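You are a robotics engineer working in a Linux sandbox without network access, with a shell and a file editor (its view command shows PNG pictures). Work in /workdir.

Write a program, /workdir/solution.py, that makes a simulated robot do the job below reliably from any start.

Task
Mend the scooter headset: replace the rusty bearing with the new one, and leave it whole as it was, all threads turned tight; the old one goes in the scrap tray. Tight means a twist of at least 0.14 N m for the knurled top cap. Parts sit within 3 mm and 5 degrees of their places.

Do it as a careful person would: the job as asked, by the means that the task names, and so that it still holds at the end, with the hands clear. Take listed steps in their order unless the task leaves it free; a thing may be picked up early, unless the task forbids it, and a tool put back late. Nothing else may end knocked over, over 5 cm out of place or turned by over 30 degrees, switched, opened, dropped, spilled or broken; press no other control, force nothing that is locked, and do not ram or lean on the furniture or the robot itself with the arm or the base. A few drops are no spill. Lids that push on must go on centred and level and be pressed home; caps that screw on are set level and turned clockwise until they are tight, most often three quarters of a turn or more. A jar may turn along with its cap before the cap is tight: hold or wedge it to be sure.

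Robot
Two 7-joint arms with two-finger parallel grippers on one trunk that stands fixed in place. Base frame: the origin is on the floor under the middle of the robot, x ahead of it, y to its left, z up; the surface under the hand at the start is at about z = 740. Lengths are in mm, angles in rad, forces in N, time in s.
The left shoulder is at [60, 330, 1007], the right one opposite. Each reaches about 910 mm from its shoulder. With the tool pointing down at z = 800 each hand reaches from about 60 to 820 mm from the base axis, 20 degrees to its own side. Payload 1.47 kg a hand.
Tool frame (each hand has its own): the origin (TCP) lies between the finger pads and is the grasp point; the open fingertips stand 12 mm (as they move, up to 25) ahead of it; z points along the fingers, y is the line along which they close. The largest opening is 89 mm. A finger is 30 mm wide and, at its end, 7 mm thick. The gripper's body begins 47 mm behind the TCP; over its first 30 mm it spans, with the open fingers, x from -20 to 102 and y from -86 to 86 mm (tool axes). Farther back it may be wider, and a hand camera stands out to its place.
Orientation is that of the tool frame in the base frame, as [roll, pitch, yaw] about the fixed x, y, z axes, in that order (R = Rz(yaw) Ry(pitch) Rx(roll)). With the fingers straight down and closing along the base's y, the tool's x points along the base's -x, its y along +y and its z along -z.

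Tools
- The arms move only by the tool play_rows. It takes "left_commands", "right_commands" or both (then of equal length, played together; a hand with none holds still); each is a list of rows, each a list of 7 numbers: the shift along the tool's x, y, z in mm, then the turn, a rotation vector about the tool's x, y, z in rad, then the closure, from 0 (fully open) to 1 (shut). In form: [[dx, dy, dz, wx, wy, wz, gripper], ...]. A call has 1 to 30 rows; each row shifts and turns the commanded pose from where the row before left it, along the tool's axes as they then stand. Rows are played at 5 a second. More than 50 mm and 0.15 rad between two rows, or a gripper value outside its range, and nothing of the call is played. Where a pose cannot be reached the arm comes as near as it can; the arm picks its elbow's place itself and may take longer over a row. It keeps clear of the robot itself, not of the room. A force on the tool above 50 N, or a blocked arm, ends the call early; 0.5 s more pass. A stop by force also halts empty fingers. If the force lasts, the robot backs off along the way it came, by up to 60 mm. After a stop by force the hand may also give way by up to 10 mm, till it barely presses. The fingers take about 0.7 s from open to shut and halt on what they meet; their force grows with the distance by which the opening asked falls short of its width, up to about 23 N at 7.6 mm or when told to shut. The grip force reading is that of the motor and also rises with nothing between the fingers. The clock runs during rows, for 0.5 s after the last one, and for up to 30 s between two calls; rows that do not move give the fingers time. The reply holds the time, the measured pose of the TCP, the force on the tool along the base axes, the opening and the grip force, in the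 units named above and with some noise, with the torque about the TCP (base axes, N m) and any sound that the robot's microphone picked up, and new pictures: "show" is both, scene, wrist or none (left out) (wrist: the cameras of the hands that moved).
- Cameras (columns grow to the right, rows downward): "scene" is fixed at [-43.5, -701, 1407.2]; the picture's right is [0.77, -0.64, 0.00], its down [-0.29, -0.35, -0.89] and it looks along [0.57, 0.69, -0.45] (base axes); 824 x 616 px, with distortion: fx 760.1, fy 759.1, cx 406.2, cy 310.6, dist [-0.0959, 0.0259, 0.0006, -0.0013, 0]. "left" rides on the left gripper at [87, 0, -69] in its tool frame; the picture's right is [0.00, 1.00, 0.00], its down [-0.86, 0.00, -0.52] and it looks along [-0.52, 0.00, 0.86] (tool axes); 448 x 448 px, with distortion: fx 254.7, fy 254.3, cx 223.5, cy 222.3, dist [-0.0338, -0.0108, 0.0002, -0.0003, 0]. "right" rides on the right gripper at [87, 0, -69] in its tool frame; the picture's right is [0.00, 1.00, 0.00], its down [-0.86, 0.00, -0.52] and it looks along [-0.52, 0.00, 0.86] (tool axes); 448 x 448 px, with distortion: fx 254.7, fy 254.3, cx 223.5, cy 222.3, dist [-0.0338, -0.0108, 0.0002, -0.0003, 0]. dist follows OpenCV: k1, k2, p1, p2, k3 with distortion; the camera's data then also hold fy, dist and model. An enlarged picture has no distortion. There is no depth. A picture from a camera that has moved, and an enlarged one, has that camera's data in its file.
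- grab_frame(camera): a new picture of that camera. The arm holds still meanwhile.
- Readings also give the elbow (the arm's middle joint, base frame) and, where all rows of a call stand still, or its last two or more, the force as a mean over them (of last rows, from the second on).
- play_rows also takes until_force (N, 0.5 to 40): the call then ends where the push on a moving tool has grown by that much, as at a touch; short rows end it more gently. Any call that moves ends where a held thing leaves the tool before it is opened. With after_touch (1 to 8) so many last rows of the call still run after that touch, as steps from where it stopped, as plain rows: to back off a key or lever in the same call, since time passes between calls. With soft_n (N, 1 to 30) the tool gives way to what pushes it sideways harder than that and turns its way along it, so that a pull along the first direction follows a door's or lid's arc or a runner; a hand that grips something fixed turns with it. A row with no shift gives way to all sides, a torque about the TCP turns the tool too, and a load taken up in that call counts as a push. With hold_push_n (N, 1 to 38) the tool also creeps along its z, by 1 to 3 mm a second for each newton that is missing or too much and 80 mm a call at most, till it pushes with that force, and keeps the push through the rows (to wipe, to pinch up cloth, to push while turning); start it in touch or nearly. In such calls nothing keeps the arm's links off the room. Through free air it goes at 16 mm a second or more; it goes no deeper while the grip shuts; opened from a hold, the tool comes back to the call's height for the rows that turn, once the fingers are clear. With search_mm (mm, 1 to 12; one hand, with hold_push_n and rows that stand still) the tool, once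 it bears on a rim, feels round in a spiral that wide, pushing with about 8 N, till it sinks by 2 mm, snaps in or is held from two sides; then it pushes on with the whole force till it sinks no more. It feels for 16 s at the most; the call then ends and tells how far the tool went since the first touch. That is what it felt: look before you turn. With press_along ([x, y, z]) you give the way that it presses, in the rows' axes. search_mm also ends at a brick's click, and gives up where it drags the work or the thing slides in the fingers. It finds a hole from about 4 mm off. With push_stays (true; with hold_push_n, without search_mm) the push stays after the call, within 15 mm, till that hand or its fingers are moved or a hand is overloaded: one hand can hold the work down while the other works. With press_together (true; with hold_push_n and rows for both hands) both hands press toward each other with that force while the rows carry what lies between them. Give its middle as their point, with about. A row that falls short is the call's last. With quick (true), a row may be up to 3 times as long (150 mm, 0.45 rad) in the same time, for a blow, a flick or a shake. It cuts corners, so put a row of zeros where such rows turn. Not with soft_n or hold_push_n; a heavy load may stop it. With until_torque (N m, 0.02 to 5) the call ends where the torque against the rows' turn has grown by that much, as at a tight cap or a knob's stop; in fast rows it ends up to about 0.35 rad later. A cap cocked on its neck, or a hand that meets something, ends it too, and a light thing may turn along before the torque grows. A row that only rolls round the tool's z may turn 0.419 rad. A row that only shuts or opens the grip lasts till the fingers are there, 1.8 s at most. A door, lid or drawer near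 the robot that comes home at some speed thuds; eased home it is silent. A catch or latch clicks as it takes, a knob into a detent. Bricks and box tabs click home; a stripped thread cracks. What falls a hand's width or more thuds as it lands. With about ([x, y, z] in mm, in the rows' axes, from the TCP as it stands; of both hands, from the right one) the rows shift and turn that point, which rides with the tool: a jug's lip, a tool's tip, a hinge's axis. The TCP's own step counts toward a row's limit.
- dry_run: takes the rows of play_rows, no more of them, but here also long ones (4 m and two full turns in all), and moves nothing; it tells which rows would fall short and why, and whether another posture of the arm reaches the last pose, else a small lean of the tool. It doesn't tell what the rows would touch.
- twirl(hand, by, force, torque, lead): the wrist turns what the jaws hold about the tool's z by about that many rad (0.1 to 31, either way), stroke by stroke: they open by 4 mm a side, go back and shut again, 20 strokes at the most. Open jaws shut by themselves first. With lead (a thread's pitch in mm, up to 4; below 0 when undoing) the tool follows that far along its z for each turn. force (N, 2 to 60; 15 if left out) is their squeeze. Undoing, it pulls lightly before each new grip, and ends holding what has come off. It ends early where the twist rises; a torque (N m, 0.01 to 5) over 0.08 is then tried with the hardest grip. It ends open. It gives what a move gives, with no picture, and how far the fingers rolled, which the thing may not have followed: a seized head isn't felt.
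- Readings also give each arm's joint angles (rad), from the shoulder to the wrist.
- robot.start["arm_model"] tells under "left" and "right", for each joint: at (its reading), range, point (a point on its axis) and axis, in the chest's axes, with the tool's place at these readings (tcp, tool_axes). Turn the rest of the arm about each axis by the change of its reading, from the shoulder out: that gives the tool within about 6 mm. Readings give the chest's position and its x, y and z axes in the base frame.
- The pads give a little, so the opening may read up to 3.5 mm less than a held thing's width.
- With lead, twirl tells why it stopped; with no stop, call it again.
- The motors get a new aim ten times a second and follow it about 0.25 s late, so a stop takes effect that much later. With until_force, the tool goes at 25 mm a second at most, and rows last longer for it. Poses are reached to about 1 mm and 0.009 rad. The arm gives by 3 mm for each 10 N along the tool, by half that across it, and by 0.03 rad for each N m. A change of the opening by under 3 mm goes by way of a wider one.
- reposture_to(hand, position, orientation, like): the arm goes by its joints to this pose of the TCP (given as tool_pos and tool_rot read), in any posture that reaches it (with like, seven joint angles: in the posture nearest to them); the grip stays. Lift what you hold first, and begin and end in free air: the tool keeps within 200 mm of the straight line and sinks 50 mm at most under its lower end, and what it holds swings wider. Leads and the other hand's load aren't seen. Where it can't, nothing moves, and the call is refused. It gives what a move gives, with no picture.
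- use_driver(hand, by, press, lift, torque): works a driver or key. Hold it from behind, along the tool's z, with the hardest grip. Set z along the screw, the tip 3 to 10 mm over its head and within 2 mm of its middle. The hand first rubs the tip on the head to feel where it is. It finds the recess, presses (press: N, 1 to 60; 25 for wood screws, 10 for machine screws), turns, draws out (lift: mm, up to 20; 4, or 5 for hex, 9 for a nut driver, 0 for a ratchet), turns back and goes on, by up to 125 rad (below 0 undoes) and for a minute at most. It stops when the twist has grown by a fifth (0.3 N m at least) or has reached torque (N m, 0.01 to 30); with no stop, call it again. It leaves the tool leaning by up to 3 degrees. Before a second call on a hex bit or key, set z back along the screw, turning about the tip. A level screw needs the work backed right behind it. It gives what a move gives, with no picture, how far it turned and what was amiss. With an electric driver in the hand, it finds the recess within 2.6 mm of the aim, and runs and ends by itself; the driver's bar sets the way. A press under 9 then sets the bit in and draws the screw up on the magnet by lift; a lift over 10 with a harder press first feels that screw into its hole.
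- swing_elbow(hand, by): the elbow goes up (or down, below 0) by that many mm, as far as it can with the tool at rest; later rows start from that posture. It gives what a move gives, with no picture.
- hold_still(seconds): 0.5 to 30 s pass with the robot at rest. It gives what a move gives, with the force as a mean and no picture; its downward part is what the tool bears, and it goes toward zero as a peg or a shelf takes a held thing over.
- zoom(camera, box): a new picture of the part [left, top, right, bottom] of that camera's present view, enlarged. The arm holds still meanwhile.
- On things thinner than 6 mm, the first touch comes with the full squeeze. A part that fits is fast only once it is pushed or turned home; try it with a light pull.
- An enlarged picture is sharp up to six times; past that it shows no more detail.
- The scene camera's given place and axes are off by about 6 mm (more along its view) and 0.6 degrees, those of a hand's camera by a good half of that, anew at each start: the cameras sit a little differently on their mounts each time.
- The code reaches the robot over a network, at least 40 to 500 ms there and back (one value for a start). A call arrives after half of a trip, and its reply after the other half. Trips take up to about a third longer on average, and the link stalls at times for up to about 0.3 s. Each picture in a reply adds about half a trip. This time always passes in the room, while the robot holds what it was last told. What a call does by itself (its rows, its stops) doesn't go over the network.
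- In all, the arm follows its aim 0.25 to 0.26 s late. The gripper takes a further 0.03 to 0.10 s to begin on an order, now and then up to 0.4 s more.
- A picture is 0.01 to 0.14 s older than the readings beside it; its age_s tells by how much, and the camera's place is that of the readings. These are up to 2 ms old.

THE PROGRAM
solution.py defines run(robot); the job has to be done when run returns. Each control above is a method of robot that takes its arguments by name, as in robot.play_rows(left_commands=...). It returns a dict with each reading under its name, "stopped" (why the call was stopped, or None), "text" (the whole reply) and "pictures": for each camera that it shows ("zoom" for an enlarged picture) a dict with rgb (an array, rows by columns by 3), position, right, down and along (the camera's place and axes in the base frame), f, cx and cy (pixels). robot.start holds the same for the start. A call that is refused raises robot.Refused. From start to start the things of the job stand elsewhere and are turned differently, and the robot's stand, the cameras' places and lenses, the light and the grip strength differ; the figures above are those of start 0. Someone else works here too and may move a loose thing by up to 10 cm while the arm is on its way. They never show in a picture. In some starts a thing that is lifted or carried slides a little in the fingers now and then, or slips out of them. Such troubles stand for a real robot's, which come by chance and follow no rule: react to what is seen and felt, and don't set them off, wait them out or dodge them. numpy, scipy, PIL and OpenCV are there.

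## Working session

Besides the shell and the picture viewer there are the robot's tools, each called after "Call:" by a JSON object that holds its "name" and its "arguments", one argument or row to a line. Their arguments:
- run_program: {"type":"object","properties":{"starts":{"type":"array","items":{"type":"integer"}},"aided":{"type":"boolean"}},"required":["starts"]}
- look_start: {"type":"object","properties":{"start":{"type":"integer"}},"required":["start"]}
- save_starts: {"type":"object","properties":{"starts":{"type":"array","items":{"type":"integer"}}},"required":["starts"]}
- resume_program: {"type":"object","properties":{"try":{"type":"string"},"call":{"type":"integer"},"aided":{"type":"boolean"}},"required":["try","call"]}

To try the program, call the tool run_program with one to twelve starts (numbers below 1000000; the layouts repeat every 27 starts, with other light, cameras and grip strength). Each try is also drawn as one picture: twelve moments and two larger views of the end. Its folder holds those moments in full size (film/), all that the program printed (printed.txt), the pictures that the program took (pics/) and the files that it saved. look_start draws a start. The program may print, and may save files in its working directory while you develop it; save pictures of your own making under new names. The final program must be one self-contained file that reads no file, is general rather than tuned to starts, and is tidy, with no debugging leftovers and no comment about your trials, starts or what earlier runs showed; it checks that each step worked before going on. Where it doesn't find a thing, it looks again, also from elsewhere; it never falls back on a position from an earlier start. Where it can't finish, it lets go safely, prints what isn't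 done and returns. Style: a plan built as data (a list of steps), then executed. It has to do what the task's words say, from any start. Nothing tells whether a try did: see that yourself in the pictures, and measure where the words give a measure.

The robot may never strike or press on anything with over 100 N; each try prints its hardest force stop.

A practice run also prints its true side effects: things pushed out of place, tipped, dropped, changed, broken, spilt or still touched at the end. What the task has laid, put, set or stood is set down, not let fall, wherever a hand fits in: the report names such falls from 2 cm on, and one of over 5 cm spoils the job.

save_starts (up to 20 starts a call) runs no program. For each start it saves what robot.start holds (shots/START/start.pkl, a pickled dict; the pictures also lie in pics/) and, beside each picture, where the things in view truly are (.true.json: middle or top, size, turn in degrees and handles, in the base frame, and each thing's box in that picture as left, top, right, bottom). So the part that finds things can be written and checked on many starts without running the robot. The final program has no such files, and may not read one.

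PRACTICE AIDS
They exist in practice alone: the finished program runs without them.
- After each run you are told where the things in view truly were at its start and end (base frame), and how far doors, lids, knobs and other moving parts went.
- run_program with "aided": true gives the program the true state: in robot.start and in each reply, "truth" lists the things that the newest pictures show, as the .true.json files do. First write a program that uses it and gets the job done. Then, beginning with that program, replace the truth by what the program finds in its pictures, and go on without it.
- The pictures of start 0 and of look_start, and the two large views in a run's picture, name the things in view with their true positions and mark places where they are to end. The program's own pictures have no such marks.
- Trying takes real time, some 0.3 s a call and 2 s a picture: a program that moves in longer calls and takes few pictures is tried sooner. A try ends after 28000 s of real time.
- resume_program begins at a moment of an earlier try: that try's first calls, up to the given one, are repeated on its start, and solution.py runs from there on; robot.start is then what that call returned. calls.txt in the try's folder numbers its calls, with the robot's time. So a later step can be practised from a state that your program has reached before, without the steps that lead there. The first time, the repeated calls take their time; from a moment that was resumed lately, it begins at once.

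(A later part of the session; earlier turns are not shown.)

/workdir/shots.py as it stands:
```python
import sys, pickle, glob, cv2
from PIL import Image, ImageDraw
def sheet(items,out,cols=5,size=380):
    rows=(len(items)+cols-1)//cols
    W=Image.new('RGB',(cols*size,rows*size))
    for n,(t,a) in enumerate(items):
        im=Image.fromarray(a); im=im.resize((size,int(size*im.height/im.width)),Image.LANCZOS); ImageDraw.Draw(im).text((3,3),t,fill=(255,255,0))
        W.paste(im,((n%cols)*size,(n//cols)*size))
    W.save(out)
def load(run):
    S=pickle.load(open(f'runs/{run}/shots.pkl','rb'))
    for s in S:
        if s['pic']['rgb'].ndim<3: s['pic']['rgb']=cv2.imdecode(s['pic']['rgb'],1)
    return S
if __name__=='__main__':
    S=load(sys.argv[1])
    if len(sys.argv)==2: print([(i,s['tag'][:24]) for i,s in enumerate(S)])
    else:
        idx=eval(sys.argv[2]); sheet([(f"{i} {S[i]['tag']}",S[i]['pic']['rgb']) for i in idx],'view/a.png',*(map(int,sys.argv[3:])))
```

```bash
cd /workdir; sed -n 840,1240p main.py
```

```text
        return block_table(blocks)

    def blocks(self, but=None):
        return np.vstack([self.fixtures(), self.clutter(but)])

    def room(self, balls, blocks):
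        """The least room between the balls and the blocks."""
        centres = self.local(balls[:, :3])[:, None]
        gaps = np.maximum(np.maximum(blocks[:, :3] - centres, centres - blocks[:, 3:6]), 0)
        sideways = np.maximum(np.hypot(gaps[..., 0], gaps[..., 1]) - blocks[:, 6], 0)
        return (np.hypot(sideways, gaps[..., 2]) - balls[:, 3:]).min(initial=1000)

    def room_at(self, point, but=None):
        """How far the nearest thing on the board is from that place."""
        return self.room(np.array([[*at_height(point, self.board + 2), 0]]), self.blocks(but))

    def bay(self):
        """The free place near the headset over which parts go up and down."""
        def cost(back):
            spot = self.spot(ROW - 10, back, 60)
            crowding = 200 if self.in_tray(spot) else 2 * max(0, 55 - self.room_at(spot))
            return 0.15 * abs(back) + crowding + strain(Place(RING, spot, self.front))

        return self.spot(ROW - 10, min(range(-120, 300, 20), key=cost), 50)


# ---------------------------------------------------------------- the job

# way_in: the last, straight stretch to the place
Option = namedtuple('Option', 'cost place way_in note', defaults=(np.zeros(3), None))


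class Job:
    def __init__(self, robot):
        self.robot = robot
        self.hand = Hand(robot)
        self.arm = Arm(robot.start)
        self.bench = None
        self.trail = deque(maxlen=3)          # the last ways that the hand went
        self.offset = None        # from the pinch to the held part's top centre, in the tool's frame
        self.lean = None          # the lean at which the held part is upright

    # ------------------------------------------------------------ finding ways

    def clearance(self, places, blocks):
        """The least room that the hand and its load have at these places."""
        balls = [hand_balls(place) for place in places]
        if self.hand.load:
            balls += [[[*place.point, 25]] for place in places]
        return self.bench.room(np.vstack(balls), blocks)

    def arm_follows(self, places, blocks):
        """Whether the arm gets through the places, clear of the blocks and of the robot itself."""
        hand, bench = self.hand, self.bench
        balls = self.arm.forearm(hand.joints, path([hand.place(places[0].hold), *places], 30))
        if balls is None or underside(balls) < bench.board + 10:
            return False
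        return bench.room(balls, blocks) >= min(10, bench.room(balls[:4], blocks) - 3) and hand.can_move(*places)

    def route(self, place, way_in=np.zeros(3)):
        """A clear way to where the way in to the place begins: up, across and down, as low as can be; or None.

        Wide turns are made high up, where the wrist is well bent, and with the tool upright if need be.
        """
        start, end = self.hand.place(place.hold), place.moved(-way_in)
        blocks, top = self.bench.blocks(), self.bench.top[2]
        needed = np.clip(self.clearance([end], blocks) - 1, 0, 8)
        low = max(start.point[2], end.point[2])
        least = max(low, top + 20) if abs(end.heading - start.heading) > WIDE_TURN else low
        heights = [z for z in sorted([low + 20, low + 50, low + 110, top + 20, top + 60, top + 100]) if z > least]
        heights = [least] + [z for z in heights if z <= top + 100]
        plain = [[start.at_height(z), end.at_height(z), end] for z in heights]
        upright = [[start.moved(25 * UP), start.leaning(20).at_height(z), end.leaning(20).at_height(z),
                    end.moved(25 * UP), end] for z in heights if z > low + 60]
        leans_back = min(start.hold.lean, end.hold.lean) < -5 and least > low
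        for way in upright + plain if leans_back else plain + upright:
            if self.clearance([way[0], *path(way, 15)], blocks) >= needed and self.arm_follows([*way, place], blocks):
                return way
        return None

    def go(self, way):
        self.trail.append([self.hand.place(way[0].hold), *way])
        self.hand.move(*way)

    def travel(self, place):
        way = self.route(place) or self.ease_arm(always=True) and self.route(place)
        if not way:
            raise Mishap('there is no clear way for the hand')
        self.go(way)

    def ease_arm(self, always=False):
        """Puts the empty arm back in an easy posture if it has wound itself up; True if it did.

        Where no way leads up into free air, the hand first goes back the way it came.
        """
        hand, bench = self.hand, self.bench
        if hand.load or not (always or hand.wound_up):
            return False
        free_air, blocks = Place(RING, bench.spot(110, 40, BOARD_DROP + 110), bench.front), bench.blocks()
        while True:
            overhead = hand.place(RING).at_height(free_air.point[2])
            way = self.route(free_air) or self.route(overhead) or self.route(overhead.leaning(20))
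            if way:
                hand.move(*way)
                hand.unwind(free_air)
                self.trail.clear()
                return True
            if not self.trail:
                return False
            back = self.trail.pop()[::-1]
            if self.clearance(path([hand.place(back[0].hold), *back], 15), blocks) < 0 or not hand.can_move(*back):
                return False
            hand.move(*back)

    def drawback(self, option, fixtures, clutter):
        """The cost of an option with that of straining the arm and of crowding things; infinite if it can't be."""
        bench, place = self.bench, option.place
        cost = strain(place)
        if cost > 250 or underside(hand_balls(place)[FINGER_BALLS:]) < bench.board + 2:
            return math.inf
        sweep = np.vstack([hand_balls(place.moved(-share * option.way_in)) for share in (0, 0.2, 0.5, 1)])
        shut = hand_balls(place._replace(hold=place.hold._replace(play=0)))
        room = bench.room(sweep, fixtures[bool(bench.ground(place.point) < bench.board)])
        spare = bench.room(np.vstack([sweep, shut]), clutter)
        if room < 1 or spare < -4:
            return math.inf
        return option.cost + cost + 6 * max(0, 10 - min(room, spare)) + 100 * max(0, 1 - spare)

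    def go_to_best(self, options, but=None):
        """Goes to where the way in of the best option begins, of those that are clear and in reach; tells which."""
        fixtures, clutter = [self.bench.fixtures(low) for low in (False, True)], self.bench.clutter(but)
        rated, barred = [(self.drawback(option, fixtures, clutter), option) for option in options], []
        for cost, option in sorted(rated, key=lambda entry: entry[0]):
            if cost == math.inf or len(barred) > 40:
                break
            if not any(option.place.resembles(other.place, 50) and np.allclose(option.way_in, other.way_in, atol=15)
                       for other in barred):
                way = self.route(option.place, option.way_in)
                if way:
                    self.go(way)
                    return option
                barred.append(option)
        return None

    # ------------------------------------------------------------ looking round

    def rest_left_arm(self):
        self.hand.state = self.robot.reposture_to(hand='left', **LEFT_REST)
        if np.linalg.norm(np.subtract(self.hand.state['left_tool_pos'], LEFT_REST['position'])) > 30:
            raise Mishap('the left arm is not out of the way')

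    def find_headset(self):
        hand, rays = self.hand, []
        lookouts = [Place(RING, np.array(point, float), 90) for point in LOOKOUTS]
        hand.unwind(lookouts[0])
        for lookout in lookouts:
            hand.move(lookout)
            ray = clamp_ray(hand.look())
            if ray is None:
                continue
            clamps = [point for point, gap in (crossing(ray, other) for other in rays) if gap < 15]
            if clamps:
                break
            rays.append(ray)
        else:
            raise Mishap('the headset is not to be seen')
        guess = clamps[0] + (CAP.seat + CLAMP.height / 2 - 5) * UP
        hand.move(Place(RING, guess + 65 * UP, 90))
        view = hand.look_at(guess, 130)
        for rough in spots(view, CAP, guess, 35):
            top, share = fit_circles(view, rough, CAP.edges, 5, 24)
            if share > 0.3:
                break
        else:
            raise Mishap('the top cap is not to be seen')
        self.bench = Bench(top - CAP.seat * UP)
        self.calibrate(CAP)
        self.bench.rear = self.clamp_heading()

    def cap_heading(self, turn):
        return bearing_of(self.bench.top - SHOULDER) + turn

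    def calibrate(self, part):
        """Looks at the topmost part from all sides, to learn its place and the camera's seat."""
        hand, bench, pictures = self.hand, self.bench, []
        mount, centre = hand.mount, bench.seat(part)
        self.ease_arm()
        self.travel(Place(RING, centre + 30 * UP, bench.front))
        for hold, heading in ((RING, bench.front), (CAP.hold, self.cap_heading(50)), (CAP.hold, self.cap_heading(-50)),
                              (RING, self.cap_heading(-55)), (CAP.hold, self.cap_heading(0))):
            hand.move(Place(hold, centre + (22 if hold is RING else 16) * UP, heading))
            pictures.append(hand.look_at(centre, 85).picture)
        for span, depth in ((9, 10), (2, 4), (1, 2)):
            views = [View(picture, mount) for picture in pictures]
            fits = [fit_circles(view, centre, part.edges, span, depth) for view in views]
            mount, centre, miss = solve_mount(views, [fit[0] for fit in fits])
        if miss > 0.9 or min(fit[1] for fit in fits) < 0.25:
            raise Mishap(f'the views of the {part.name} do not agree')
        hand.mount, bench.top = mount, centre - part.seat * UP

    def clamp_heading(self):
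        bench = self.bench
        self.travel(Place(RING, bench.top + 40 * UP, bench.front))
        return lug_heading(self.hand.look_at(bench.seat(CLAMP), 90), bench.seat(CLAMP))

    def find_tray(self):
        bench = self.bench
        for side, back in ((110, 60), (130, -70), (130, 250), (20, 130), (-70, 250)):
            self.travel(Place(RING, bench.spot(side, back, BOARD_DROP + 60), bench.front))
            corners = tray_corners(self.hand.look(), bench.spot(70, 0, TRAY_RIM), 450)
            if corners is not None:
                bench.tray = corners
                return
        raise Mishap('the scrap tray is not to be seen')

    def inspect(self, target, size, rises):
        """A picture of target from one of those heights, from straight above if that can be; or None."""
        bench, options = self.bench, []
        hold, scooter = corner_hold(self.hand.opening, 45, 0), block_table(SCOOTER)
        for rise, side, slant, turn in product(rises, (0, 60, -60, 130, -130, 220), (0, 0.3, 0.8), (0, -30, -60, -90, 30)):
            if slant == 0 and (side or size > 150):
                continue
            heading = bench.front + turn
            place = Place(hold, target + rise * UP + side * bench.frame[0] - slant * (rise + 137) * unit(heading), heading)
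            position, axes = place.pose
            sight = position + axes @ self.hand.eye - target
            if abs(sight @ axes[:, 1]) < 0.65 * abs(sight @ axes @ self.hand.eye_axes[:, 2]):
                line = np.array([[*(target + share * sight), 0] for share in np.arange(0.15, 1, 0.07)])
                hidden = 0 if size > 150 or target[2] > bench.top[2] else max(0, 24 - bench.room(line, scooter))
                options.append(Option(0.4 * rise + 0.5 * abs(side) + 90 * slant + 0.3 * abs(turn) + 15 * hidden, place))
        if self.go_to_best(options) or self.ease_arm() and self.go_to_best(options):
            return self.hand.look_at(target, size)
        return None

    def strays(self, view, part, spot):
        """The places in a wide picture where a ring might stand on its rim."""
        fingers = view.pixels(hand_balls(self.hand.place(Hold(OPEN, 0, 0, 0)))[:FINGER_BALLS, :3])
        return [place for place in patches(view, part, spot + part.hold.width / 2 * UP, 230)
                if np.linalg.norm(fingers - view.pixels(place), axis=1).min() > 0.15 * view.focal[0]
                and self.bench.ground(place) >= self.bench.board and self.bench.room_at(place, part) > 0]

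    def likely_places(self, part):
        """Yields where the part was last, then whatever looks like it from there outward, then what might be it."""
        bench, doubtful = self.bench, []
        tried = [rest.middle for other, rest in bench.lying.items() if other is not part and part is CAP]
        sweep = [bench.spot(side, back) for side in (ROW, -110) for back in range(-530, 700, 240)]
        last = bench.lying[part].middle if part in bench.lying else bench.spot(ROW, 0)
        sweep.sort(key=lambda spot: apart(spot, last))
        if part in bench.lying:
            yield last
            sweep.insert(0, at_height(last, bench.board))
        for spot in sweep:
            view = self.inspect(spot, 340, (170, 260, 350))
            if view is None:
                continue
            for guess in spots(view, part, spot + min(part.height, 22) * UP, 230)[:3]:
                if bench.local(guess)[0] < TABLE_SIDE and all(apart(guess, other) > 20 for other in tried):
                    tried.append(guess)
                    yield guess
            if part not in (CAP, CLAMP):
                doubtful += [place for place in self.strays(view, part, spot)
                             if all(apart(place, other) > 20 for other in doubtful)]
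        yield from sorted(doubtful, key=lambda place: apart(place, last))[:10]
        if part in bench.fallen:
            yield bench.top

    def locate(self, part, failed=()):
        """Finds out where and how a loose part lies, passing over what the fingers have failed on again and again."""
        bench = self.bench
        self.ease_arm()
        self.hand.set_opening(OPEN)
        for guess in self.likely_places(part):
            for _ in range(3):
                ground = bench.ground(guess)
                view = self.inspect(at_height(guess, ground + part.height), 100, (40, 100, 180, 270))
                rest = view and make_out(view, part, at_height(guess, ground + part.height), ground,
                                         may_be_over=part in bench.fallen)
                if rest is None or sum(apart(rest.middle, place.point) < 15 for place in failed) > 3:
                    break
                if apart(rest.middle, guess) < 9 and bench.ground(rest.middle) == ground:
                    bench.lying[part] = rest
                    return rest
                guess = rest.middle
        raise Mishap(f'the {part.name} is not to be found')

    def find_new_bearing(self):
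        self.bench.stand = self.locate(NEW).middle - NEW.body / 2 * UP

    def sight_steerer(self, view):
        """Follows the steerer's top, as the scooter gives a little in its chocks."""
        for span in (4, 14):
            top, share = fit_circles(view, self.bench.top, STEERER_EDGES, span, 0)
            if share > 0.55:
                self.bench.top = at_height(top, self.bench.top[2])
                return

    def look_at_headset(self, part):
        """A picture of the steerer's top and of the part's seat."""
        bench = self.bench
        if part is CAP:
            self.travel(Place(RING, bench.seat(CAP) + 30 * UP, bench.front))
            return self.hand.look_at(bench.seat(CAP), 85)
        self.travel(Place(RING, bench.top + 50 * unit(bench.rear) + 30 * UP, bench.front))
        view = self.hand.look_at((bench.seat(part) + bench.top) / 2, 90)
        self.sight_steerer(view)
        return view

    def bare_clamp(self, view):
        """The share of the fitted clamp's top that the picture shows."""
        return view.sample(view.likeness(ANY_ORANGE), (self.bench.seat(CLAMP) + 17.5 * AROUND)[None]).mean()

    def seated(self, part, view):
        """Whether the picture shows the part at its seat."""
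        bench = self.bench
        if part is CAP:
            top, share = fit_circles(view, bench.seat(CAP), CAP.edges, 4, 8)
            return share > 0.3 and apart(top, bench.top) < 3 and self.bare_clamp(view) < 0.2
        near_side = unit(bench.rear + np.arange(-60, 61, 5.0))
        face = bench.seat(part) + np.linspace(part.band[0] + 0.7, part.band[1] - 0.7, 4)[:, None, None] * near_side
        return view.sample(view.likeness(part.colour), face).mean() > 0.4

    def see_in_hand(self, part):
        """Measures how the part sits in the fingers."""
        hand = self.hand
        now = hand.place(part.hold)
        view = hand.look_at(now.point + part.grip * UP, 85)
        top, share = fit_circles(view, now.point + part.grip * UP, part.edges, 6, 8)
        if share < 0.3:
            raise Mishap(f'the {part.name} does not sit right in the fingers')
        self.offset, self.lean = (top - now.point) @ hand.axes, part.hold.lean
        if part is CLAMP:
            foot, share = fit_circles(view, top - CLAMP.height * UP, BORE_EDGE, 7, 0)
            if share > 0.45:
                self.lean = now.hold.lean - math.degrees(math.atan2((foot - top) @ unit(now.heading), CLAMP.height))
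        return view

    def held_top(self, part):
        return self.hand.point(part.hold) + self.hand.axes @ self.offset

    def holding_at(self, part, top, heading):
        """The place that has the held part upright, with its top centre at top."""
        place = Place(part.hold, top, heading).leaning(self.lean)
        return place.moved(-place.axes @ self.offset)

    # ------------------------------------------------------------ loose parts

    def grip(self, part, rest, heading, lean, play):
        """The place at which to take a loose part with that heading and lean."""
        across = unit(heading + 90)
        lugs = 0 if rest.lugs is None else abs(rest.lugs @ across)
        lugs_out = max(0, (CLAMP.hold.width / 2 + LUGS) * lugs + 10 * math.sqrt(max(0, 1 - lugs ** 2)) - 20.3)
        ends = min(1, abs(rest.axis @ across))
        width = part.hold.width * math.sqrt(1 - ends ** 2) + part.body * ends + lugs_out
        point = rest.middle + (lugs_out and lugs_out / 2 * np.sign(rest.lugs @ across)) * across
        if abs(rest.axis[2]) > 0.9:
            depth = part.grip if rest.axis[2] > 0 or part is CLAMP else part.body - 1.2
            return Place(corner_hold(width, lean, play), point + (part.body / 2 - depth) * UP, heading)
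        height = max(point[2] - 5, self.bench.ground(point) + 2 + 15 * math.sin(math.radians(abs(lean))))
        return Place(Hold(width, lean, 0, play), at_height(point, height), heading)

    def grips(self, part, rest, failed):
        """The ways to take a loose part. The note is the lean at which to lay it down again, if it must be.

        The best takes it as the headset needs it, the next best tilts it upright, and the rest only move it.
        """
        tilt = angle_between(rest.axis, UP)
        level = abs(rest.axis[2]) > 0.9
        along = rest.lugs if level else rest.axis
        for turn, lean, play in product(range(0, 360, 10 if along is None else 30), LEANS, (18, 10)):
            heading = in_wrist_range(turn if along is None else bearing_of(along) + turn)
            place = self.grip(part, rest, heading, lean, play)
            square = along is None or turn % 180 == 0
            sense = -np.sign(lean + 0.1) if level else np.sign(rest.axis @ unit(heading))
            after = lean + sense * min(tilt, 90 if part is CLAMP else TOPPLE)
            if rest.sure and lean == part.hold.lean and (along is None or turn == 180):
                cost, after = 0, None
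            elif tilt > 20 and square and LEAN_LIMITS[0] <= after <= LEAN_LIMITS[1]:
                cost = 150 + 0.3 * abs(after - 20)
            else:
                cost, after = 400 + 0.5 * abs(lean - 20) + (0 if square else 40 if turn % 90 == 0 else 150), lean
            cost += 0.3 * abs(heading - self.bench.front) + 5 * (18 - play)
            cost += 250 * sum(place.resembles(other, 15) for other in failed)
            yield Option(cost, place, -35 * UP, after)
            if lean >= 45:
                yield Option(cost + 40, place, 80 * place.axes[:, 2], after)

    def laying_heading(self, part, rest, place, lean):
        """The heading at which a part that was taken at that place comes to lie handily at that lean."""
        turn = Place(place.hold, place.point, 0).leaning(lean).axes @ place.axes.T
        if abs((turn @ rest.axis)[2]) < 0.85 and lean == place.hold.lean or abs((turn @ rest.axis)[2]) < 0.2:
            return self.bench.front + (100 - bearing_of(turn @ rest.axis)) % 180 - 100
        if part is CLAMP:
            return in_wrist_range(self.bench.rear - bearing_of(turn @ rest.lugs))
        return place.heading

    def close_on(self, part, place, slack=0):
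        """Comes to the place with the open fingers round the part and takes hold of it, if it can."""
        hand = self.hand
        if hand.move(place, step=10, until_force=7):
            return False
        hand.trim(place)
```

```bash
cd /workdir; sed -n 1240,1630p main.py; cat dev.py; cat inject.py
```

```text
        hand.trim(place)
        return hand.grasp(part, place.hold, slack)

    def pick_up(self, part):
        """Takes a loose part; if it lies awkwardly, lays it down in a better way until it can be taken well."""
        hand, bench, failed = self.hand, self.bench, []
        for _ in range(10):
            rest = self.locate(part, failed)
            option = self.go_to_best(self.grips(part, rest, failed), but=part)
            if option is None and self.ease_arm(always=True):
                option = self.go_to_best(self.grips(part, rest, failed), but=part)
            if option is None:
                raise Mishap(f'the {part.name} is out of reach')
            hand.open_for(option.place.hold)
            if not self.close_on(part, option.place, slack=0 if option.note is None else 15):
                failed.append(option.place)
                hand.open_for(option.place.hold)
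                hand.move(option.place.moved(-option.way_in), step=15)
                continue
            del bench.lying[part]
            if hand.shift(-option.way_in, step=5, until_force=12):
                raise Mishap(f'the {part.name} is caught on something')
            if option.note is None:
                return
            self.lay_down(option.note, self.laying_heading(part, rest, option.place, option.note))
        raise Mishap(f'the {part.name} cannot be taken up')

    def berths(self, lean, heading, distance):
        """The ways to lay the held part on a free spot, about that distance from the bay."""
        bench, part, bay = self.bench, self.hand.load, self.bench.bay()
        wanted = part.hold.width / 2 + (35 if part in (CAP, CLAMP) else 20)
        for side, back in product((ROW, ROW - 35, ROW + 35), range(-280, 470, 20)):
            spot = bench.spot(side, back)
            room = bench.room_at(spot)
            if room < wanted - 12 or bench.in_tray(spot) or distance and apart(spot, bay) < 65:
                continue
            cost = (abs(side - ROW) + 0.15 * abs(apart(spot, bay) - distance) + 4 * max(0, wanted - room)
                    + strain(Place(part.hold, spot, bench.front)))
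            for turn in (0, -25, 25, -50, 50, -90, 90, -130, 130, 180):
                place = Place(self.hand.hold._replace(lean=lean, play=18), spot, in_wrist_range(heading + turn))
                balls = hand_balls(place)
                lowest = min(underside(balls[:FINGER_BALLS]) - 0.5, underside(balls[FINGER_BALLS:]) - 3)
                rise = bench.board - lowest
                yield Option(cost + 0.015 * turn ** 2, place.moved(rise * UP), (rise - 50) * UP)

    def lay_down(self, lean, heading, distance=0):
        """Lowers the held part on a free spot, at that lean and heading if that can be, and lets go."""
        hand, bench, part = self.hand, self.bench, self.hand.load
        now = hand.place(hand.hold)
        option = (self.go_to_best(self.berths(lean, heading, distance))
                  or self.go_to_best(self.berths(now.hold.lean, now.heading, 0)))
        if option is None and now.point[2] > bench.board + 100:
            raise Mishap(f'there is no room for the {part.name}')
        hand.move(option.place if option else now.at_height(bench.ground(now.point)), step=3, until_force=2.5)
        bench.lying[part] = Rest(hand.point(hand.hold))
        hand.set_opening(hand.opening + 18)
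        hand.shift(45 * UP, step=15)

    def carry_down(self):
        """Takes the held part from over the headset down into the bay."""
        hand, bench = self.hand, self.bench
        if hand.point(hand.hold)[2] > bench.board + 200:
            self.travel(Place(hand.hold, bench.bay(), bench.front))

    def put_aside(self, part):
        """Takes the part off and lays it in the row; the first go farthest, so that none is carried over another."""
        bench = self.bench
        self.take(part)
        self.carry_down()
        self.lay_down(part.hold.lean, bench.front, 40 * len(bench.stack) + 30)
        self.locate(part)

    def scrap(self, part):
        hand, bench = self.hand, self.bench
        if part in bench.lying and bench.in_tray(self.locate(part).middle, 15):
            self.find_tray()
            if bench.in_tray(bench.lying[part].middle, 15):
                return
        self.take(part)
        for _ in range(4):
            middle = at_height(bench.tray.mean(0), bench.ground(bench.tray.mean(0)) + part.height)
            option = self.go_to_best(
                Option(0.3 * abs(heading - bench.front),
                       Place(part.hold._replace(play=12), middle - part.grip * UP, heading), -80 * UP)
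                for heading in range(-140, 215, 10))
            corners = option and tray_corners(hand.look(), bench.tray.mean(0), 200)
            if corners is None:
                self.find_tray()
                continue
            bench.tray = corners
            if apart(corners.mean(0), middle) < 12:
                break
        else:
            raise Mishap('the scrap tray cannot be made out')
        middle, heading = at_height(bench.tray.mean(0), middle[2]), option.place.heading
        self.see_in_hand(part)
        hand.move(self.holding_at(part, middle + 30 * UP, heading))
        touched = hand.move(self.holding_at(part, middle - 7 * UP, heading), step=3, until_force=2.5)
        if not touched or self.held_top(part)[2] > middle[2] + 12:
            hand.shift(45 * UP)
            raise Mishap(f'the {part.name} did not come to stand in the tray')
        bench.lying[part] = Rest(middle - part.body / 2 * UP)
        hand.open_for(option.place.hold)
        hand.shift(85 * UP, step=15)
        corners = tray_corners(hand.look(), bench.tray.mean(0), 200)
        if corners is None:
            self.find_tray()
        else:
            bench.tray = corners
        seen = fit_circles(hand.look_at(middle, 100), middle, part.edges, 8, 4)[1] > 0.3
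        if not (seen and bench.in_tray(middle) or bench.in_tray(self.locate(part).middle)):
            raise Mishap(f'the {part.name} is not in the tray')

    # ------------------------------------------------------------ the stack

    def take(self, part):
        """Gets the part into the hand from wherever it is."""
        if part not in self.bench.stack:
            self.pick_up(part)
            self.see_in_hand(part)
        elif part is CAP:
            self.unscrew_cap()
        else:
            self.pull_off(part)

    def lift_off(self, part, hold):
        """Draws the held part up off the steerer; False if it sticks."""
        hand, bench = self.hand, self.bench
        height = max(bench.top[2] + part.height - part.grip + 12, hand.point(hold)[2])
        clear = Place(hold, at_height(bench.top, height), hand.heading)
        for _ in range(5):
            if not hand.move(clear, step=5, until_force=8):
                if part in bench.stack:
                    bench.stack.remove(part)
                return True
            if hand.force[2] < -20:
                break
        return False

    def pull_off(self, part):
        hand, bench = self.hand, self.bench
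        self.ease_arm()
        heading = in_wrist_range(self.clamp_heading() + 180) if part is CLAMP else bench.front
        if not self.seated(part, self.look_at_headset(part)):
            raise Mishap(f'the {part.name} is not on top of the stack')
        hand.open_for(part.hold)
        self.travel(Place(part.hold, bench.top + 25 * UP, heading))
        place = Place(part.hold, bench.seat(part) - part.grip * UP, heading)
        for _ in range(2):
            if self.close_on(part, place):
                break
            place = place.moved(math.copysign(0.8, hand.opening - part.hold.width) * UP)
            hand.open_for(part.hold)
        else:
            raise Mishap(f'the fingers did not close on the {part.name}')
        if not self.lift_off(part, part.hold):
            raise Mishap(f'the {part.name} sticks on the steerer')

    def thread_on(self, part, heading):
        """Lowers the held part over the steerer, or the cap into it, till it is seated."""
        hand, bench = self.hand, self.bench
        for _ in range(3):
            hand.move(self.holding_at(part, bench.top + (part.height + 6) * UP, heading))
            view = self.see_in_hand(part)
            if part is not CAP:
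                self.sight_steerer(view)
            if part is CLAMP:
                heading = hand.heading + wrap(bench.rear - lug_heading(view, self.held_top(part)))
            mouth = bench.top + part.height * UP
            place = self.holding_at(part, mouth + 3 * UP, heading)
            hand.move(place)
            hand.trim(place, 0.5)
            entry = 4 if part is CAP else 10
            hand.move(self.holding_at(part, mouth - (entry + 5) * UP, heading), step=2, until_force=3.5)
            if self.held_top(part)[2] < mouth[2] - entry:
                break
        else:
            raise Mishap(f'the {part.name} does not go on')
        if part is CAP:
            return
        for _ in range(6):
            hand.move(self.holding_at(part, bench.seat(part) - 3 * UP, heading), step=4, until_force=6)
            if self.held_top(part)[2] < bench.seat(part)[2] + 1.8 or hand.force[2] > 12:
                break
        if self.held_top(part)[2] > bench.seat(part)[2] + 4.5:
            raise Mishap(f'the {part.name} does not go down to its seat')

    def bring(self, part, heading):
        """Takes the part and puts it on the steerer, still held."""
        hand, bench = self.hand, self.bench
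        self.take(part)
        if hand.point(part.hold)[2] > bench.board + 200:
            self.see_in_hand(part)
        elif abs(hand.heading - bench.front) < WIDE_TURN:
            self.travel(Place(part.hold, bench.bay(), bench.front))
        self.travel(Place(part.hold, at_height(bench.top, bench.carry_height(part)), heading))
        self.thread_on(part, heading)
        bench.stack.append(part)

    def leave_headset(self, hold):
        """Opens the fingers and rises clear of the steerer."""
        hand, bench = self.hand, self.bench
        hand.open_for(hold)
        hand.shift(max(bench.carry_height(PURPLE) + 4 - hand.point(hold)[2], 1) * UP, step=20)

    def fit(self, part):
        self.bring(part, self.bench.front)
        self.leave_headset(part.hold)
        if not self.seated(part, self.look_at_headset(part)):
            raise Mishap(f'the {part.name} is not seen at its seat')
        if part is CLAMP and abs(wrap(self.clamp_heading() - self.bench.rear)) > 3.2:
            raise Mishap('the bar clamp is not in line with the scooter')

    # ------------------------------------------------------------ the cap

    def turn_cap(self, height, end, **limit):
        """Turns about the steerer to that heading, following the thread from that height."""
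        hand = self.hand
        start = Place(CAP.hold, at_height(self.bench.top, height), hand.heading)
        rise = THREAD_PITCH * (end - start.heading) / 360
        way = path([start, start.moved(rise * UP)._replace(heading=end)], 40)
        return hand.follow([place.pose for place in way], **limit)

    def regrip_cap(self, height, heading):
        hand = self.hand
        hand.open_for(CAP.hold)
        place = Place(CAP.hold, at_height(self.bench.top, height), heading)
        hand.move(place.moved(UP), place)
        hand.trim(place, 1.2)
        if not hand.grasp(CAP, CAP.hold):
            raise Mishap('the fingers did not close on the top cap')

    def come_round_cap(self):
        hand, bench = self.hand, self.bench
        self.ease_arm()
        hand.open_for(CAP.hold)
        self.travel(Place(CAP.hold, bench.seat(CAP) + 16 * UP, self.cap_heading(0)))
        if hand.move(Place(CAP.hold, bench.seat(CAP) - (CAP.grip - 1) * UP, self.cap_heading(0)), step=10, until_force=8):
            raise Mishap('something is in the way of the fingers at the top cap')

    def unscrew_cap(self):
        hand, bench = self.hand, self.bench
        lowest = bench.seat(CAP)[2] - CAP.grip
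        self.come_round_cap()
        for stroke in range(30):
            self.regrip_cap(lowest + min(stroke * THREAD_PITCH * STROKE / 360, 4.5), self.cap_heading(-STROKE / 2))
            self.turn_cap(hand.point(CAP.hold)[2], self.cap_heading(STROKE / 2))
            if not hand.shift(20 * UP, step=2, until_force=5 + max(0, hand.force[2])):
                bench.stack.remove(CAP)
                return
        raise Mishap('the top cap does not come off')

    def screw_on_cap(self):
        hand, bench = self.hand, self.bench
        start, end = self.cap_heading(STROKE / 2), self.cap_heading(-STROKE / 2)
        lowest = bench.seat(CAP)[2] - CAP.grip
        if CAP in bench.stack:
            self.come_round_cap()
            self.regrip_cap(lowest + 2, start)
        else:
            self.bring(CAP, start)
            bench.strokes = 0
        height = hand.point(CAP.hold)[2] - 0.5
        for _ in range(24):
            if self.turn_cap(height, end, until_torque=0.12) and bench.strokes:
                break
            bench.strokes += 1
            height = max(height - THREAD_PITCH * STROKE / 360, lowest)
            self.regrip_cap(height, start)
        else:
            raise Mishap('the top cap does not get tight')
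        if bench.strokes * STROKE < LEAST_TURN:
            self.leave_headset(CAP.hold)
            self.put_aside(CAP)
            raise Mishap('the top cap jammed before it was down')
        self.regrip_cap(lowest, start)
        slack = hand.steady_twist()
        for _ in range(15):
            self.turn_cap(lowest, hand.heading - 3)
            if hand.twist - slack > 2.2 * TIGHT:
                break
        twist = hand.steady_twist() - slack
        hand.open_for(CAP.hold)
        hand.move(Place(CAP.hold, at_height(bench.top, lowest + 1), self.cap_heading(0)))
        self.leave_headset(CAP.hold)
        if twist < 1.3 * TIGHT:
            raise Mishap('the top cap is not tight')

    def check_headset(self):
        bench = self.bench
        if abs(wrap(self.clamp_heading() - bench.rear)) > 4.5:
            raise Mishap('the bar clamp has turned')
        top, share = fit_circles(self.hand.look_at(bench.seat(CAP), 85), bench.seat(CAP), CAP.edges, 3, 8)
        if share < 0.3 or top[2] > bench.seat(CAP)[2] + 5:
            raise Mishap('the top cap does not sit down on the clamp')

    # ------------------------------------------------------------ after a mishap

    def recover(self):
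        """Gets the hand empty and clear of the work, and notes where the part in hand has ended."""
        hand, bench = self.hand, self.bench
        if bench is None:
            return
        hand.play(hand.still(3))
        part, point = hand.load or hand.lost, hand.point(hand.hold)
        at_headset = apart(point, bench.top) < 20
        on_steerer = at_headset and abs(hand.opening - STEERER_WIDTH) < 2 and point[2] < bench.top[2] + 1
        if hand.lost:
            bench.fallen.add(part)
            if hand.closure == 1 and hand.opening > 4 and not on_steerer:
                hand.load, hand.load_width, hand.lost = part, hand.opening, None
        if hand.load and (not at_headset or self.lift_off(part, hand.hold)):
            self.carry_down()
            self.lay_down(hand.hold.lean, bench.front)
            return
        hand.lost = part
        if at_headset:
            self.leave_headset(corner_hold(COVER.hold.width, hand.hold.lean))
        else:
            hand.set_opening(max(hand.opening, hand.hold.width + hand.hold.play))
            if point[2] < bench.top[2]:
                hand.shift(30 * UP, step=5, until_force=10)
        if part:
            self.note_loss(part, point)

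    def note_loss(self, part, point):
        """Looks whether a part that left the fingers at that point is on the headset."""
        bench = self.bench
        self.hand.lost = None
        bench.stack = [other for other in bench.stack if other is not part]
        bench.lying[part] = Rest(at_height(point, bench.board + part.height / 2))
        view = self.look_at_headset(part)
        if self.seated(part, view):
            bench.stack.append(part)
            del bench.lying[part]
        elif self.bare_clamp(view) < 0.6 if part is CAP else spots(view, part, bench.top + part.height / 2 * UP, 15):
            bench.lying[part] = Rest(bench.top)

    def withdraw(self):
        self.travel(Place(RING, self.bench.spot(130, 120, BOARD_DROP + 130), self.bench.front))
        self.hand.set_opening(OPEN)


# ---------------------------------------------------------------- the plan

Step = namedtuple('Step', 'words action things', defaults=((),))
UPPER_RINGS = (CLAMP, PURPLE, GOLD, COVER, BLUE)
PLAN = [
    Step('move the left arm out of the way', Job.rest_left_arm),
    Step('find the headset', Job.find_headset),
    Step('find the scrap tray', Job.find_tray),
    Step('find the new bearing', Job.find_new_bearing),
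    Step('unscrew the top cap and put it aside', Job.put_aside, (CAP,)),
    Step('measure the open headset', Job.calibrate, (CLAMP,)),
    *[Step(f'take off the {part.name}', Job.put_aside, (part,)) for part in UPPER_RINGS],
    Step('put the rusty bearing in the scrap tray', Job.scrap, (OLD,)),
    *[Step(f'fit the {part.name}', Job.fit, (part,)) for part in (NEW, *reversed(UPPER_RINGS))],
    Step('screw the top cap on tight', Job.screw_on_cap),
    Step('check the headset', Job.check_headset),
    Step('take the hand away', Job.withdraw),
]
TRIES = 6


def carry_out(job, step, after_mishap=False):
    """Tries the step until it works; tells the last trouble if it never does."""
    last = None
    for _ in range(TRIES):
        try:
            if after_mishap:
                job.recover()
            step.action(job, *step.things)
            return None
        except (Mishap, job.robot.Refused) as trouble:
            after_mishap, last = True, trouble
    return last


def run(robot):
    job = Job(robot)
    for number, step in enumerate(PLAN):
        trouble = carry_out(job, step)
        if trouble:
            if job.bench:
                carry_out(job, PLAN[-1], after_mishap=True)
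            print(f'Stopped because {trouble}. Not done:', '; '.join(left.words for left in PLAN[number:-1]))
            return
    print('The headset is mended.')


# ================= development harness =================
import pickle, sys, traceback, time
SHOTS, LOG, TRUTH = [], [], {}
def _callers():
    f = sys._getframe(2); out = []
    while f is not None:
        n = f.f_code.co_name
        if isinstance(f.f_locals.get('self'), Job) and n not in ('_go', 'travel', 'go_to_best'):
            p = f.f_locals.get('part'); out.append(n + (':' + p.name.split()[0] if isinstance(p, Part) else ''))
        f = f.f_back
    return '<'.join(out[:2])
def r1(v): return np.round(np.array(v, float), 1).tolist()
class Spy:
    def __init__(s, robot): s.r = robot; s.start = robot.start; s.Refused = robot.Refused; s.n = 0; s.t = 0; s.state = robot.start
    def __getattr__(s, name):
        fn = getattr(s.r, name)
        def call(**kw):
            s.n += 1; who = _callers(); r = fn(**kw)
            for t in r.get('truth') or []: TRUTH[t['name']] = t
            if 'right_tool_pos' in r:
                s.state = r; s.t = r['t']; h = JOB[0].hand if JOB else None
                R = Rotation.from_euler('xyz', r['right_tool_rot']).as_matrix()
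                extra = [l[:160] for l in r['text'].split('\n') if not l.startswith(('left_', 'right_', 'chest', 't:', 'right joints allow', 'left joints allow', 'truth'))]
                LOG.append(f"{s.n} t{s.t} {who} {name if name != 'play_rows' else len(kw['right_commands'])} { {k: round(v, 2) for k, v in kw.items() if k.startswith(('until', 'hold', 'soft'))} or ''} p{r['right_tool_pos']} h{bearing_of(R[:, 1]) + 90:.1f} w{r['right_grip_width']} F{r.get('right_mean force', r['right_ft_force'])} T{r['right_wrist_torque'][2]} q{np.round(r['right_joint angles'], 2).tolist() + np.round(r['right_elbow']).astype(int).tolist()} {extra or ''}")
            elif name == 'dry_run' and 'fall short' in r['text']: LOG.append(f'{s.n} DRY {r["text"][:200]}')
            for k, p in (r.get('pictures') or {}).items():
                q = dict(p); q['rgb'] = cv2.imencode('.png', p['rgb'])[1]
                SHOTS.append(dict(tag=who, n=s.n, pic=q, pos=s.state['right_tool_pos'], rot=s.state['right_tool_rot'], truth=r.get('truth'), mount=JOB[0].hand.mount.copy(), top=JOB[0].bench and JOB[0].bench.top))
                LOG.append(f"{s.n} PIC {len(SHOTS) - 1} {who}")
            return r
        return call
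JOB = []
def _spy(name, fmt):
    fn = globals()[name]
    def wrapped(*a, **k):
        out = fn(*a, **k); LOG.append(f'      {name} {fmt(a, out)}'); return out
    globals()[name] = wrapped
_spy('fit_circles', lambda a, o: f'{np.round(o[0], 2).tolist()} d{r1(o[0] - a[1])} share {o[1]:.2f}')
_spy('spots', lambda a, o: f'{a[1].name} ' + ' '.join(f'{r1(p)}' for p in o[:4]))
_spy('make_out', lambda a, o: o and f'{a[1].name} {r1(o.middle)} axis{r1(o.axis)} lugs{o.lugs is not None and r1(o.lugs)} sure {o.sure}')
_spy('solve_mount', lambda a, o: f'{np.round(o[0][:3], 2)} {np.round(np.degrees(o[0][3:]), 2)} {np.round(o[1], 2)} miss {o[2]:.2f}')
_spy('lug_heading', lambda a, o: f'{o:.1f}')
_spy('tray_corners', lambda a, o: None if o is None else f'{r1(o.mean(0))} {r1([apart(o[0], o[1]), apart(o[1], o[2])])}')
_best = Job.go_to_best
def _go(self, options, but=None):
    t = time.process_time(); o = _best(self, options, but)
    LOG.append(f'      option {o and (round(o.cost), r1(o.place.hold), r1(o.place.point), round(o.place.heading), r1(o.way_in), o.note and round(o.note))} cpu {time.process_time() - t:.1f}'); return o
Job.go_to_best = _go
_init = Job.__init__
def _job_init(self, robot): _init(self, robot); JOB.append(self)
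Job.__init__ = _job_init
_minit = Mishap.__init__
def _mishap(self, *a):
    _minit(self, *a); n = JOB[0].robot.n
    LOG.append(f'!!! {a[0]}'); print(f'  ! call {n} t{JOB[0].robot.t} {_callers()}: {a[0][:90]}')
Mishap.__init__ = _mishap
_run = run
def run(robot):
    spy = Spy(robot)
    try: _run(spy)
    except Exception: print(traceback.format_exc()[-900:])
    finally:
        print('calls', spy.n, 'pics', len(SHOTS), 't', spy.t)
        open('log.txt', 'w').write('\n'.join(LOG) + '\n'); pickle.dump(SHOTS, open('shots.pkl', 'wb'))

# ---- practice only: let go of the load now and then, to exercise the recovery
import random
NAMES = {CAP: 'knurled top cap', CLAMP: 'orange bar clamp', PURPLE: 'purple headset spacer', GOLD: 'gold headset spacer', COVER: 'black dust cover', BLUE: 'blue centring ring', OLD: 'rusty bearing', NEW: 'new bearing'}
RATE = {CAP: 2.0, CLAMP: 2.0}
PER_MM, MOST = 1 / 2800, 4
INJ = dict(rnd=None, n=0, last=None)
_getattr = Spy.__getattr__
def _inject(s, name):
    call = _getattr(s, name)
    if name != 'play_rows': return call
    def play(**kw):
        job = JOB[0]; hand = job.hand; rows = kw['right_commands']
        if INJ['rnd'] is None: INJ['rnd'] = random.Random(repr(s.start['right_joint angles']) + 'a')
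        rnd = INJ['rnd']; part = hand.load
        if part and part not in job.bench.stack and INJ['n'] < MOST and INJ['last'] is not part and 'until_force' not in kw:
            for k, row in enumerate(rows):
                if rnd.random() < np.linalg.norm(row[:3]) * PER_MM * RATE.get(part, 1) and len(rows) < 29:
                    rows = [list(r) for r in rows] + hand.still(2)
                    for r in rows[k:k + 2]: r[6] = max(0.0, 1 - (hand.opening + 16) / OPEN)
                    kw['right_commands'] = rows; INJ['n'] += 1; INJ['last'] = part
                    at = hand.point(hand.hold) + hand.axes @ np.sum([r[:3] for r in rows[:k + 1]], 0)
                    msg = f'  INJECT call {s.n + 1} {part.name} at {r1(job.bench.local(at))}'; LOG.append(msg); print(msg)
                    break
        return call(**kw)
    return play
Spy.__getattr__ = _inject
_locate = Job.locate
def _told(self, part, *a):
    TRUTH.pop(NAMES[part], None); n = self.robot.n
    try: rest = _locate(self, part, *a)
    except Mishap:
        print('    truth', TRUTH.get(NAMES[part], {}).get('centre')); raise
    t = TRUTH.get(NAMES[part])
    msg = f"    locate {n}-{self.robot.n} {part.name} {r1(self.bench.local(rest.middle))} tilt {angle_between(rest.axis, UP):.0f} sure {rest.sure}; miss {t and r1(rest.middle - t['centre'])} { t and {k: v for k, v in t.items() if k not in ('name', 'centre', 'box', 'yaw')} }"
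    LOG.append(msg)
    if not rest.sure or not t or apart(rest.middle, t['centre']) > 7: print(msg[:170].replace(', ', ','))
    return rest
Job.locate = _told
def engage(job):
    if CAP not in job.bench.stack: job.bring(CAP, job.cap_heading(0))
    job.leave_headset(CAP.hold)
PLAN[-3:-1] = [Step('cap', engage)]
```

```bash
cd /workdir; cp main.py solution.py; cat lg.py mix.py mock.py
```

```text
import sys,re
run,a,b=sys.argv[1],int(sys.argv[2]),int(sys.argv[3]); on=False
for l in open(f'runs/{run}/log.txt'):
    m=re.match(r'(\d+) ',l)
    if m: on=a<=int(m.group(1))<=b
    if on:
        l=l.replace('np.float64','').replace("'until_force': ",'uf').replace("'until_torque': ",'ut').replace(' (right hand)','').replace('the force on the tool changed by as much as was asked','FORCE')
        l=re.sub(r"; the commanded pose now.*",'',l)
        if len(sys.argv)<5: l=re.sub(r' q\[[^]]*\]','',l)
        print(l.rstrip()[:230].replace(', ',','))
import sys
from shots import load,sheet
# python3 mix.py cols size RUN:idx,idx RUN:call@...   (c123 = first picture at or after that call)
items=[]
for a in sys.argv[3:]:
    run,idx=a.split(':'); S=load(run if '_' in run else run.replace('s','_start'))
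    for i in idx.split(','):
        i=next(k for k,s in enumerate(S) if s['n']>=int(i[1:])) if i[0]=='c' else int(i)
        items.append((f"{run} {i} c{S[i]['n']} {S[i]['tag'][:26]}",S[i]['pic']['rgb']))
sheet(items,'view/a.png',int(sys.argv[1]),int(sys.argv[2]))
import pickle, sys, time, glob, json, collections, random
from multiprocessing import Pool
import main as m
from main import *
START=pickle.load(open('shots/0/start.pkl','rb'))
class Fake:
    class Refused(Exception): pass
    def __init__(s):
        s.start=START; s.arm=Arm(START); s.q=np.array(START['right_joint angles']); s.w=89; s.width=0; s.short=0; s.dist=0; s.unw=0; s.qs=[]
    def go(s,p,R):
        for _ in range(30):
            P,X,A=s.arm.bent(s.q); e=np.append((p-P[-1])/300,Rotation.from_matrix(R@A.T).as_rotvec())
            if np.linalg.norm(e)<1e-3: return
            J=np.hstack([np.cross(X,P[-1]-P[:-1])/300,X]); d=J@np.linalg.solve(J.T@J+1e-5*np.eye(6),e)
            s.q=np.clip(s.q+d/max(1,np.abs(d).max()/0.2),s.arm.limits[:,0]-.03,s.arm.limits[:,1]+.03)
        s.short+=1
    def state(s):
        P,X,A=s.arm.bent(s.q); s.qs.append(s.q)
        return {'right_tool_pos':P[-1],'right_tool_rot':Rotation.from_matrix(A).as_euler('xyz'),'right_ft_force':[0,0,0],'right_wrist_torque':[0,0,0],'right_grip_width':s.w,'right_joint angles':s.q.copy(),'stopped':None}
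    def play_rows(s,right_commands,**k):
        P,X,R=s.arm.bent(s.q); p=P[-1]
        for r in right_commands:
            if np.any(r[:6]):
                p=p+R@np.array(r[:3]); R=R@Rotation.from_rotvec(r[3:6]).as_matrix(); s.go(p,R)
                if s.width: s.dist+=np.linalg.norm(r[:3])
            s.w=max(89*(1-r[6]),s.width)
        return s.state()
    def dry_run(s,**k): return {'text':''}
    def reposture_to(s,hand,position,orientation,like):
        s.unw+=1; s.q=np.array(like,float); P,X,A=s.arm.bent(s.q); R=Rotation.from_euler('xyz',orientation).as_matrix(); rv=Rotation.from_matrix(R@A.T).as_rotvec()
        for t in np.linspace(0,1,20): s.go(P[-1]+t*(np.array(position)-P[-1]),Rotation.from_rotvec(t*rv).as_matrix()@A)
        return s.state()
def settle(part,mid,A,ground):
    tilt=angle_between(A[:,2],UP); hz=lambda v: at_height(v,0)/np.linalg.norm(v[:2])
    if part is CLAMP:
        if tilt<45 or tilt>135: return Rest(at_height(mid,ground+20),UP*np.sign(90-tilt),hz(A[:,0]),tilt<45)
        ax=hz(A[:,2]); side=np.cross(UP,ax); sp=math.degrees(math.atan2(A[:,0]@side,-A[2,0]))
        sp=0 if abs(sp)<15 else 180 if abs(sp)>165 else math.copysign(70,sp)
        return Rest(at_height(mid,ground+(32 if sp==0 else 20)),ax,-UP*math.cos(math.radians(sp))+side*math.sin(math.radians(sp)))
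    if part is CAP:
        if tilt<15: return Rest(at_height(mid,ground+19),UP,None,True)
        if tilt<80: return Rest(at_height(mid,ground+17.7),UP*math.cos(.7156)+hz(A[:,2])*math.sin(.7156))
    if tilt<78: return Rest(at_height(mid,ground+part.body/2),UP,None,True)
    if tilt>102: return Rest(at_height(mid,ground+part.body/2),UP if part.underside is None else -UP,None,part.underside is None)
    return Rest(at_height(mid,ground+part.hold.width/2),hz(A[:,2]))
def axes_of(r):
    x=r.lugs if r.lugs is not None else np.cross(r.axis,[.6,.8,0.01]); x=x/np.linalg.norm(x); return np.array([x,np.cross(r.axis,x),r.axis]).T
Hand.look_at=lambda *a: True
class J(Job):
    def locate(s,part,failed=()):
        s.ease_arm(); s.hand.set_opening(OPEN); r=s.truth[part]
        if not s.inspect(at_height(r.middle,s.bench.ground(r.middle)+part.height),100,(40,100,180,270)): raise Mishap('no view')
        s.bench.lying[part]=r; return r
    def close_on(s,part,place,slack=0):
        h=s.hand; h.move(place,step=10); s.robot.width=place.hold.width; h.grasp(part,place.hold,slack)
        r=s.truth[part]; s.rel=(h.axes.T@(r.middle-h.position),h.axes.T@axes_of(r)); s.log.append(('grip',round(place.heading),place.hold.lean,round(place.hold.width))); return True
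    def lay_down(s,lean,heading,distance=0):
        part=s.hand.load; so=s.hand.set_opening
        def opening(o):
            h=s.hand; s.robot.width=0; mid=h.position+h.axes@s.rel[0]
            s.truth[part]=settle(part,mid,h.axes@s.rel[1],s.bench.ground(mid)); s.log.append(('lay',round(h.heading),round(h.place(RING).hold.lean),np.round(s.bench.local(mid)[:2]).tolist())); so(o)
        s.hand.set_opening=opening
        try: Job.lay_down(s,lean,heading,distance)
        finally: s.hand.set_opening=so
TRAYS=[(571,66,556,276,90),(521,-34,506,176,90),(521,-34,348,-30,-131),(571,-34,550,112,159),(621,-34,623,102,173),(621,-34,579,125,-141),(571,66,419,48,38),(521,66,481,244,-14),(471,16,456,226,90),(471,-34,310,-40,20),(471,66,456,276,90),(621,16,606,226,90)]
def setup(seed):
    rnd=random.Random(seed); X,Y,tx,ty,ta=rnd.choice(TRAYS); f=Fake(); j=J(f); j.truth={}; j.log=[]
    b=j.bench=Bench(np.array([X,Y,1057.])); b.stand=np.array([X-160,Y+150,762.])
    b.tray=np.array([[tx,ty,777.]+unit(ta)*a*65+unit(ta+90)*c*50 for a,c in((1,1),(1,-1),(-1,-1),(-1,1))])
    j.hand.unwind(Place(RING,np.array(LOOKOUTS[0],float),90)); j.hand.move(Place(RING,b.top+80*UP,90))
    return rnd,f,j,b
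def aside(j,part):
    b=j.bench; h=j.hand; j.ease_arm(); j.travel(Place(RING,b.top+50*unit(b.rear)+30*UP,90)); h.open_for(part.hold)
    hd=j.cap_heading(60) if part is CAP else 90
    j.travel(Place(part.hold,b.top+35*UP,hd)); j.truth[part]=Rest(b.top+(35+part.grip-part.body/2)*UP,UP,unit(-90) if part is CLAMP else None)
    j.close_on(part,Place(part.hold,b.top+35*UP,hd)); b.stack.remove(part); j.carry_down(); j.lay_down(part.hold.lean,90,40*len(b.stack)+30); j.locate(part)
def case(seed):
    t=time.process_time(); rnd,f,j,b=setup(seed); order=[CAP,CLAMP,PURPLE,GOLD,COVER,BLUE]; part=rnd.choice([CAP,CAP,CLAMP,CLAMP,COVER,BLUE,GOLD]); r=None
    try:
        for p in order[:order.index(part)]: aside(j,p)
        b.stack.remove(part); j.log=[]; f.dist=0; f.unw=0
        while True:
            mid=b.spot(rnd.gauss(130,70),rnd.gauss(30,130))
            if b.room_at(mid)>part.hold.width/2+(6 if part is CLAMP else 0) and b.local(mid)[0]<235 and b.local(mid)[0]>-120: break
        r=j.truth[part]=settle(part,mid,Rotation.random(random_state=seed).as_matrix(),b.ground(mid))
        for n in range(3):
            try:
                if j.hand.load: j.carry_down(); j.lay_down(j.hand.hold.lean,90)
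                j.pick_up(part); j.travel(Place(part.hold,at_height(b.top,b.carry_height(part)),j.cap_heading(60) if part is CAP else 90)); res='ok'; break
            except Mishap as e:
                j.log.append(str(e)[-12:])
                if n==2: raise
    except Mishap as e: res=str(e)
    return seed,part.name,res,b.top[:2].tolist(),r and np.round(b.local(r.middle)[:2]).tolist(),r and round(angle_between(r.axis,UP)),r and round(b.room_at(r.middle,part)),f.short,round(f.dist),f.unw,round(time.process_time()-t),j.log
if __name__=='__main__':
    seeds=eval(sys.argv[1])
    with Pool() as p: R=p.map(case,seeds,1)
    print(collections.Counter((r[1],r[2]) for r in R))
    ok=[r for r in R if r[2]=='ok']
    print('grips',collections.Counter(sum(x[0]=='grip' for x in r[-1]) for r in ok),'dist',np.percentile([r[8] for r in ok],[50,90,100]),'cpu',np.percentile([r[10] for r in R],[50,90,100]),'short',sum(r[7]>0 for r in R))
    for r in R:
        if r[2]!='ok' or r[7] or len(r[-1])>9 or len(seeds)<9: print(*r[:-1],str(r[-1][:7]).replace(' ',''))
```

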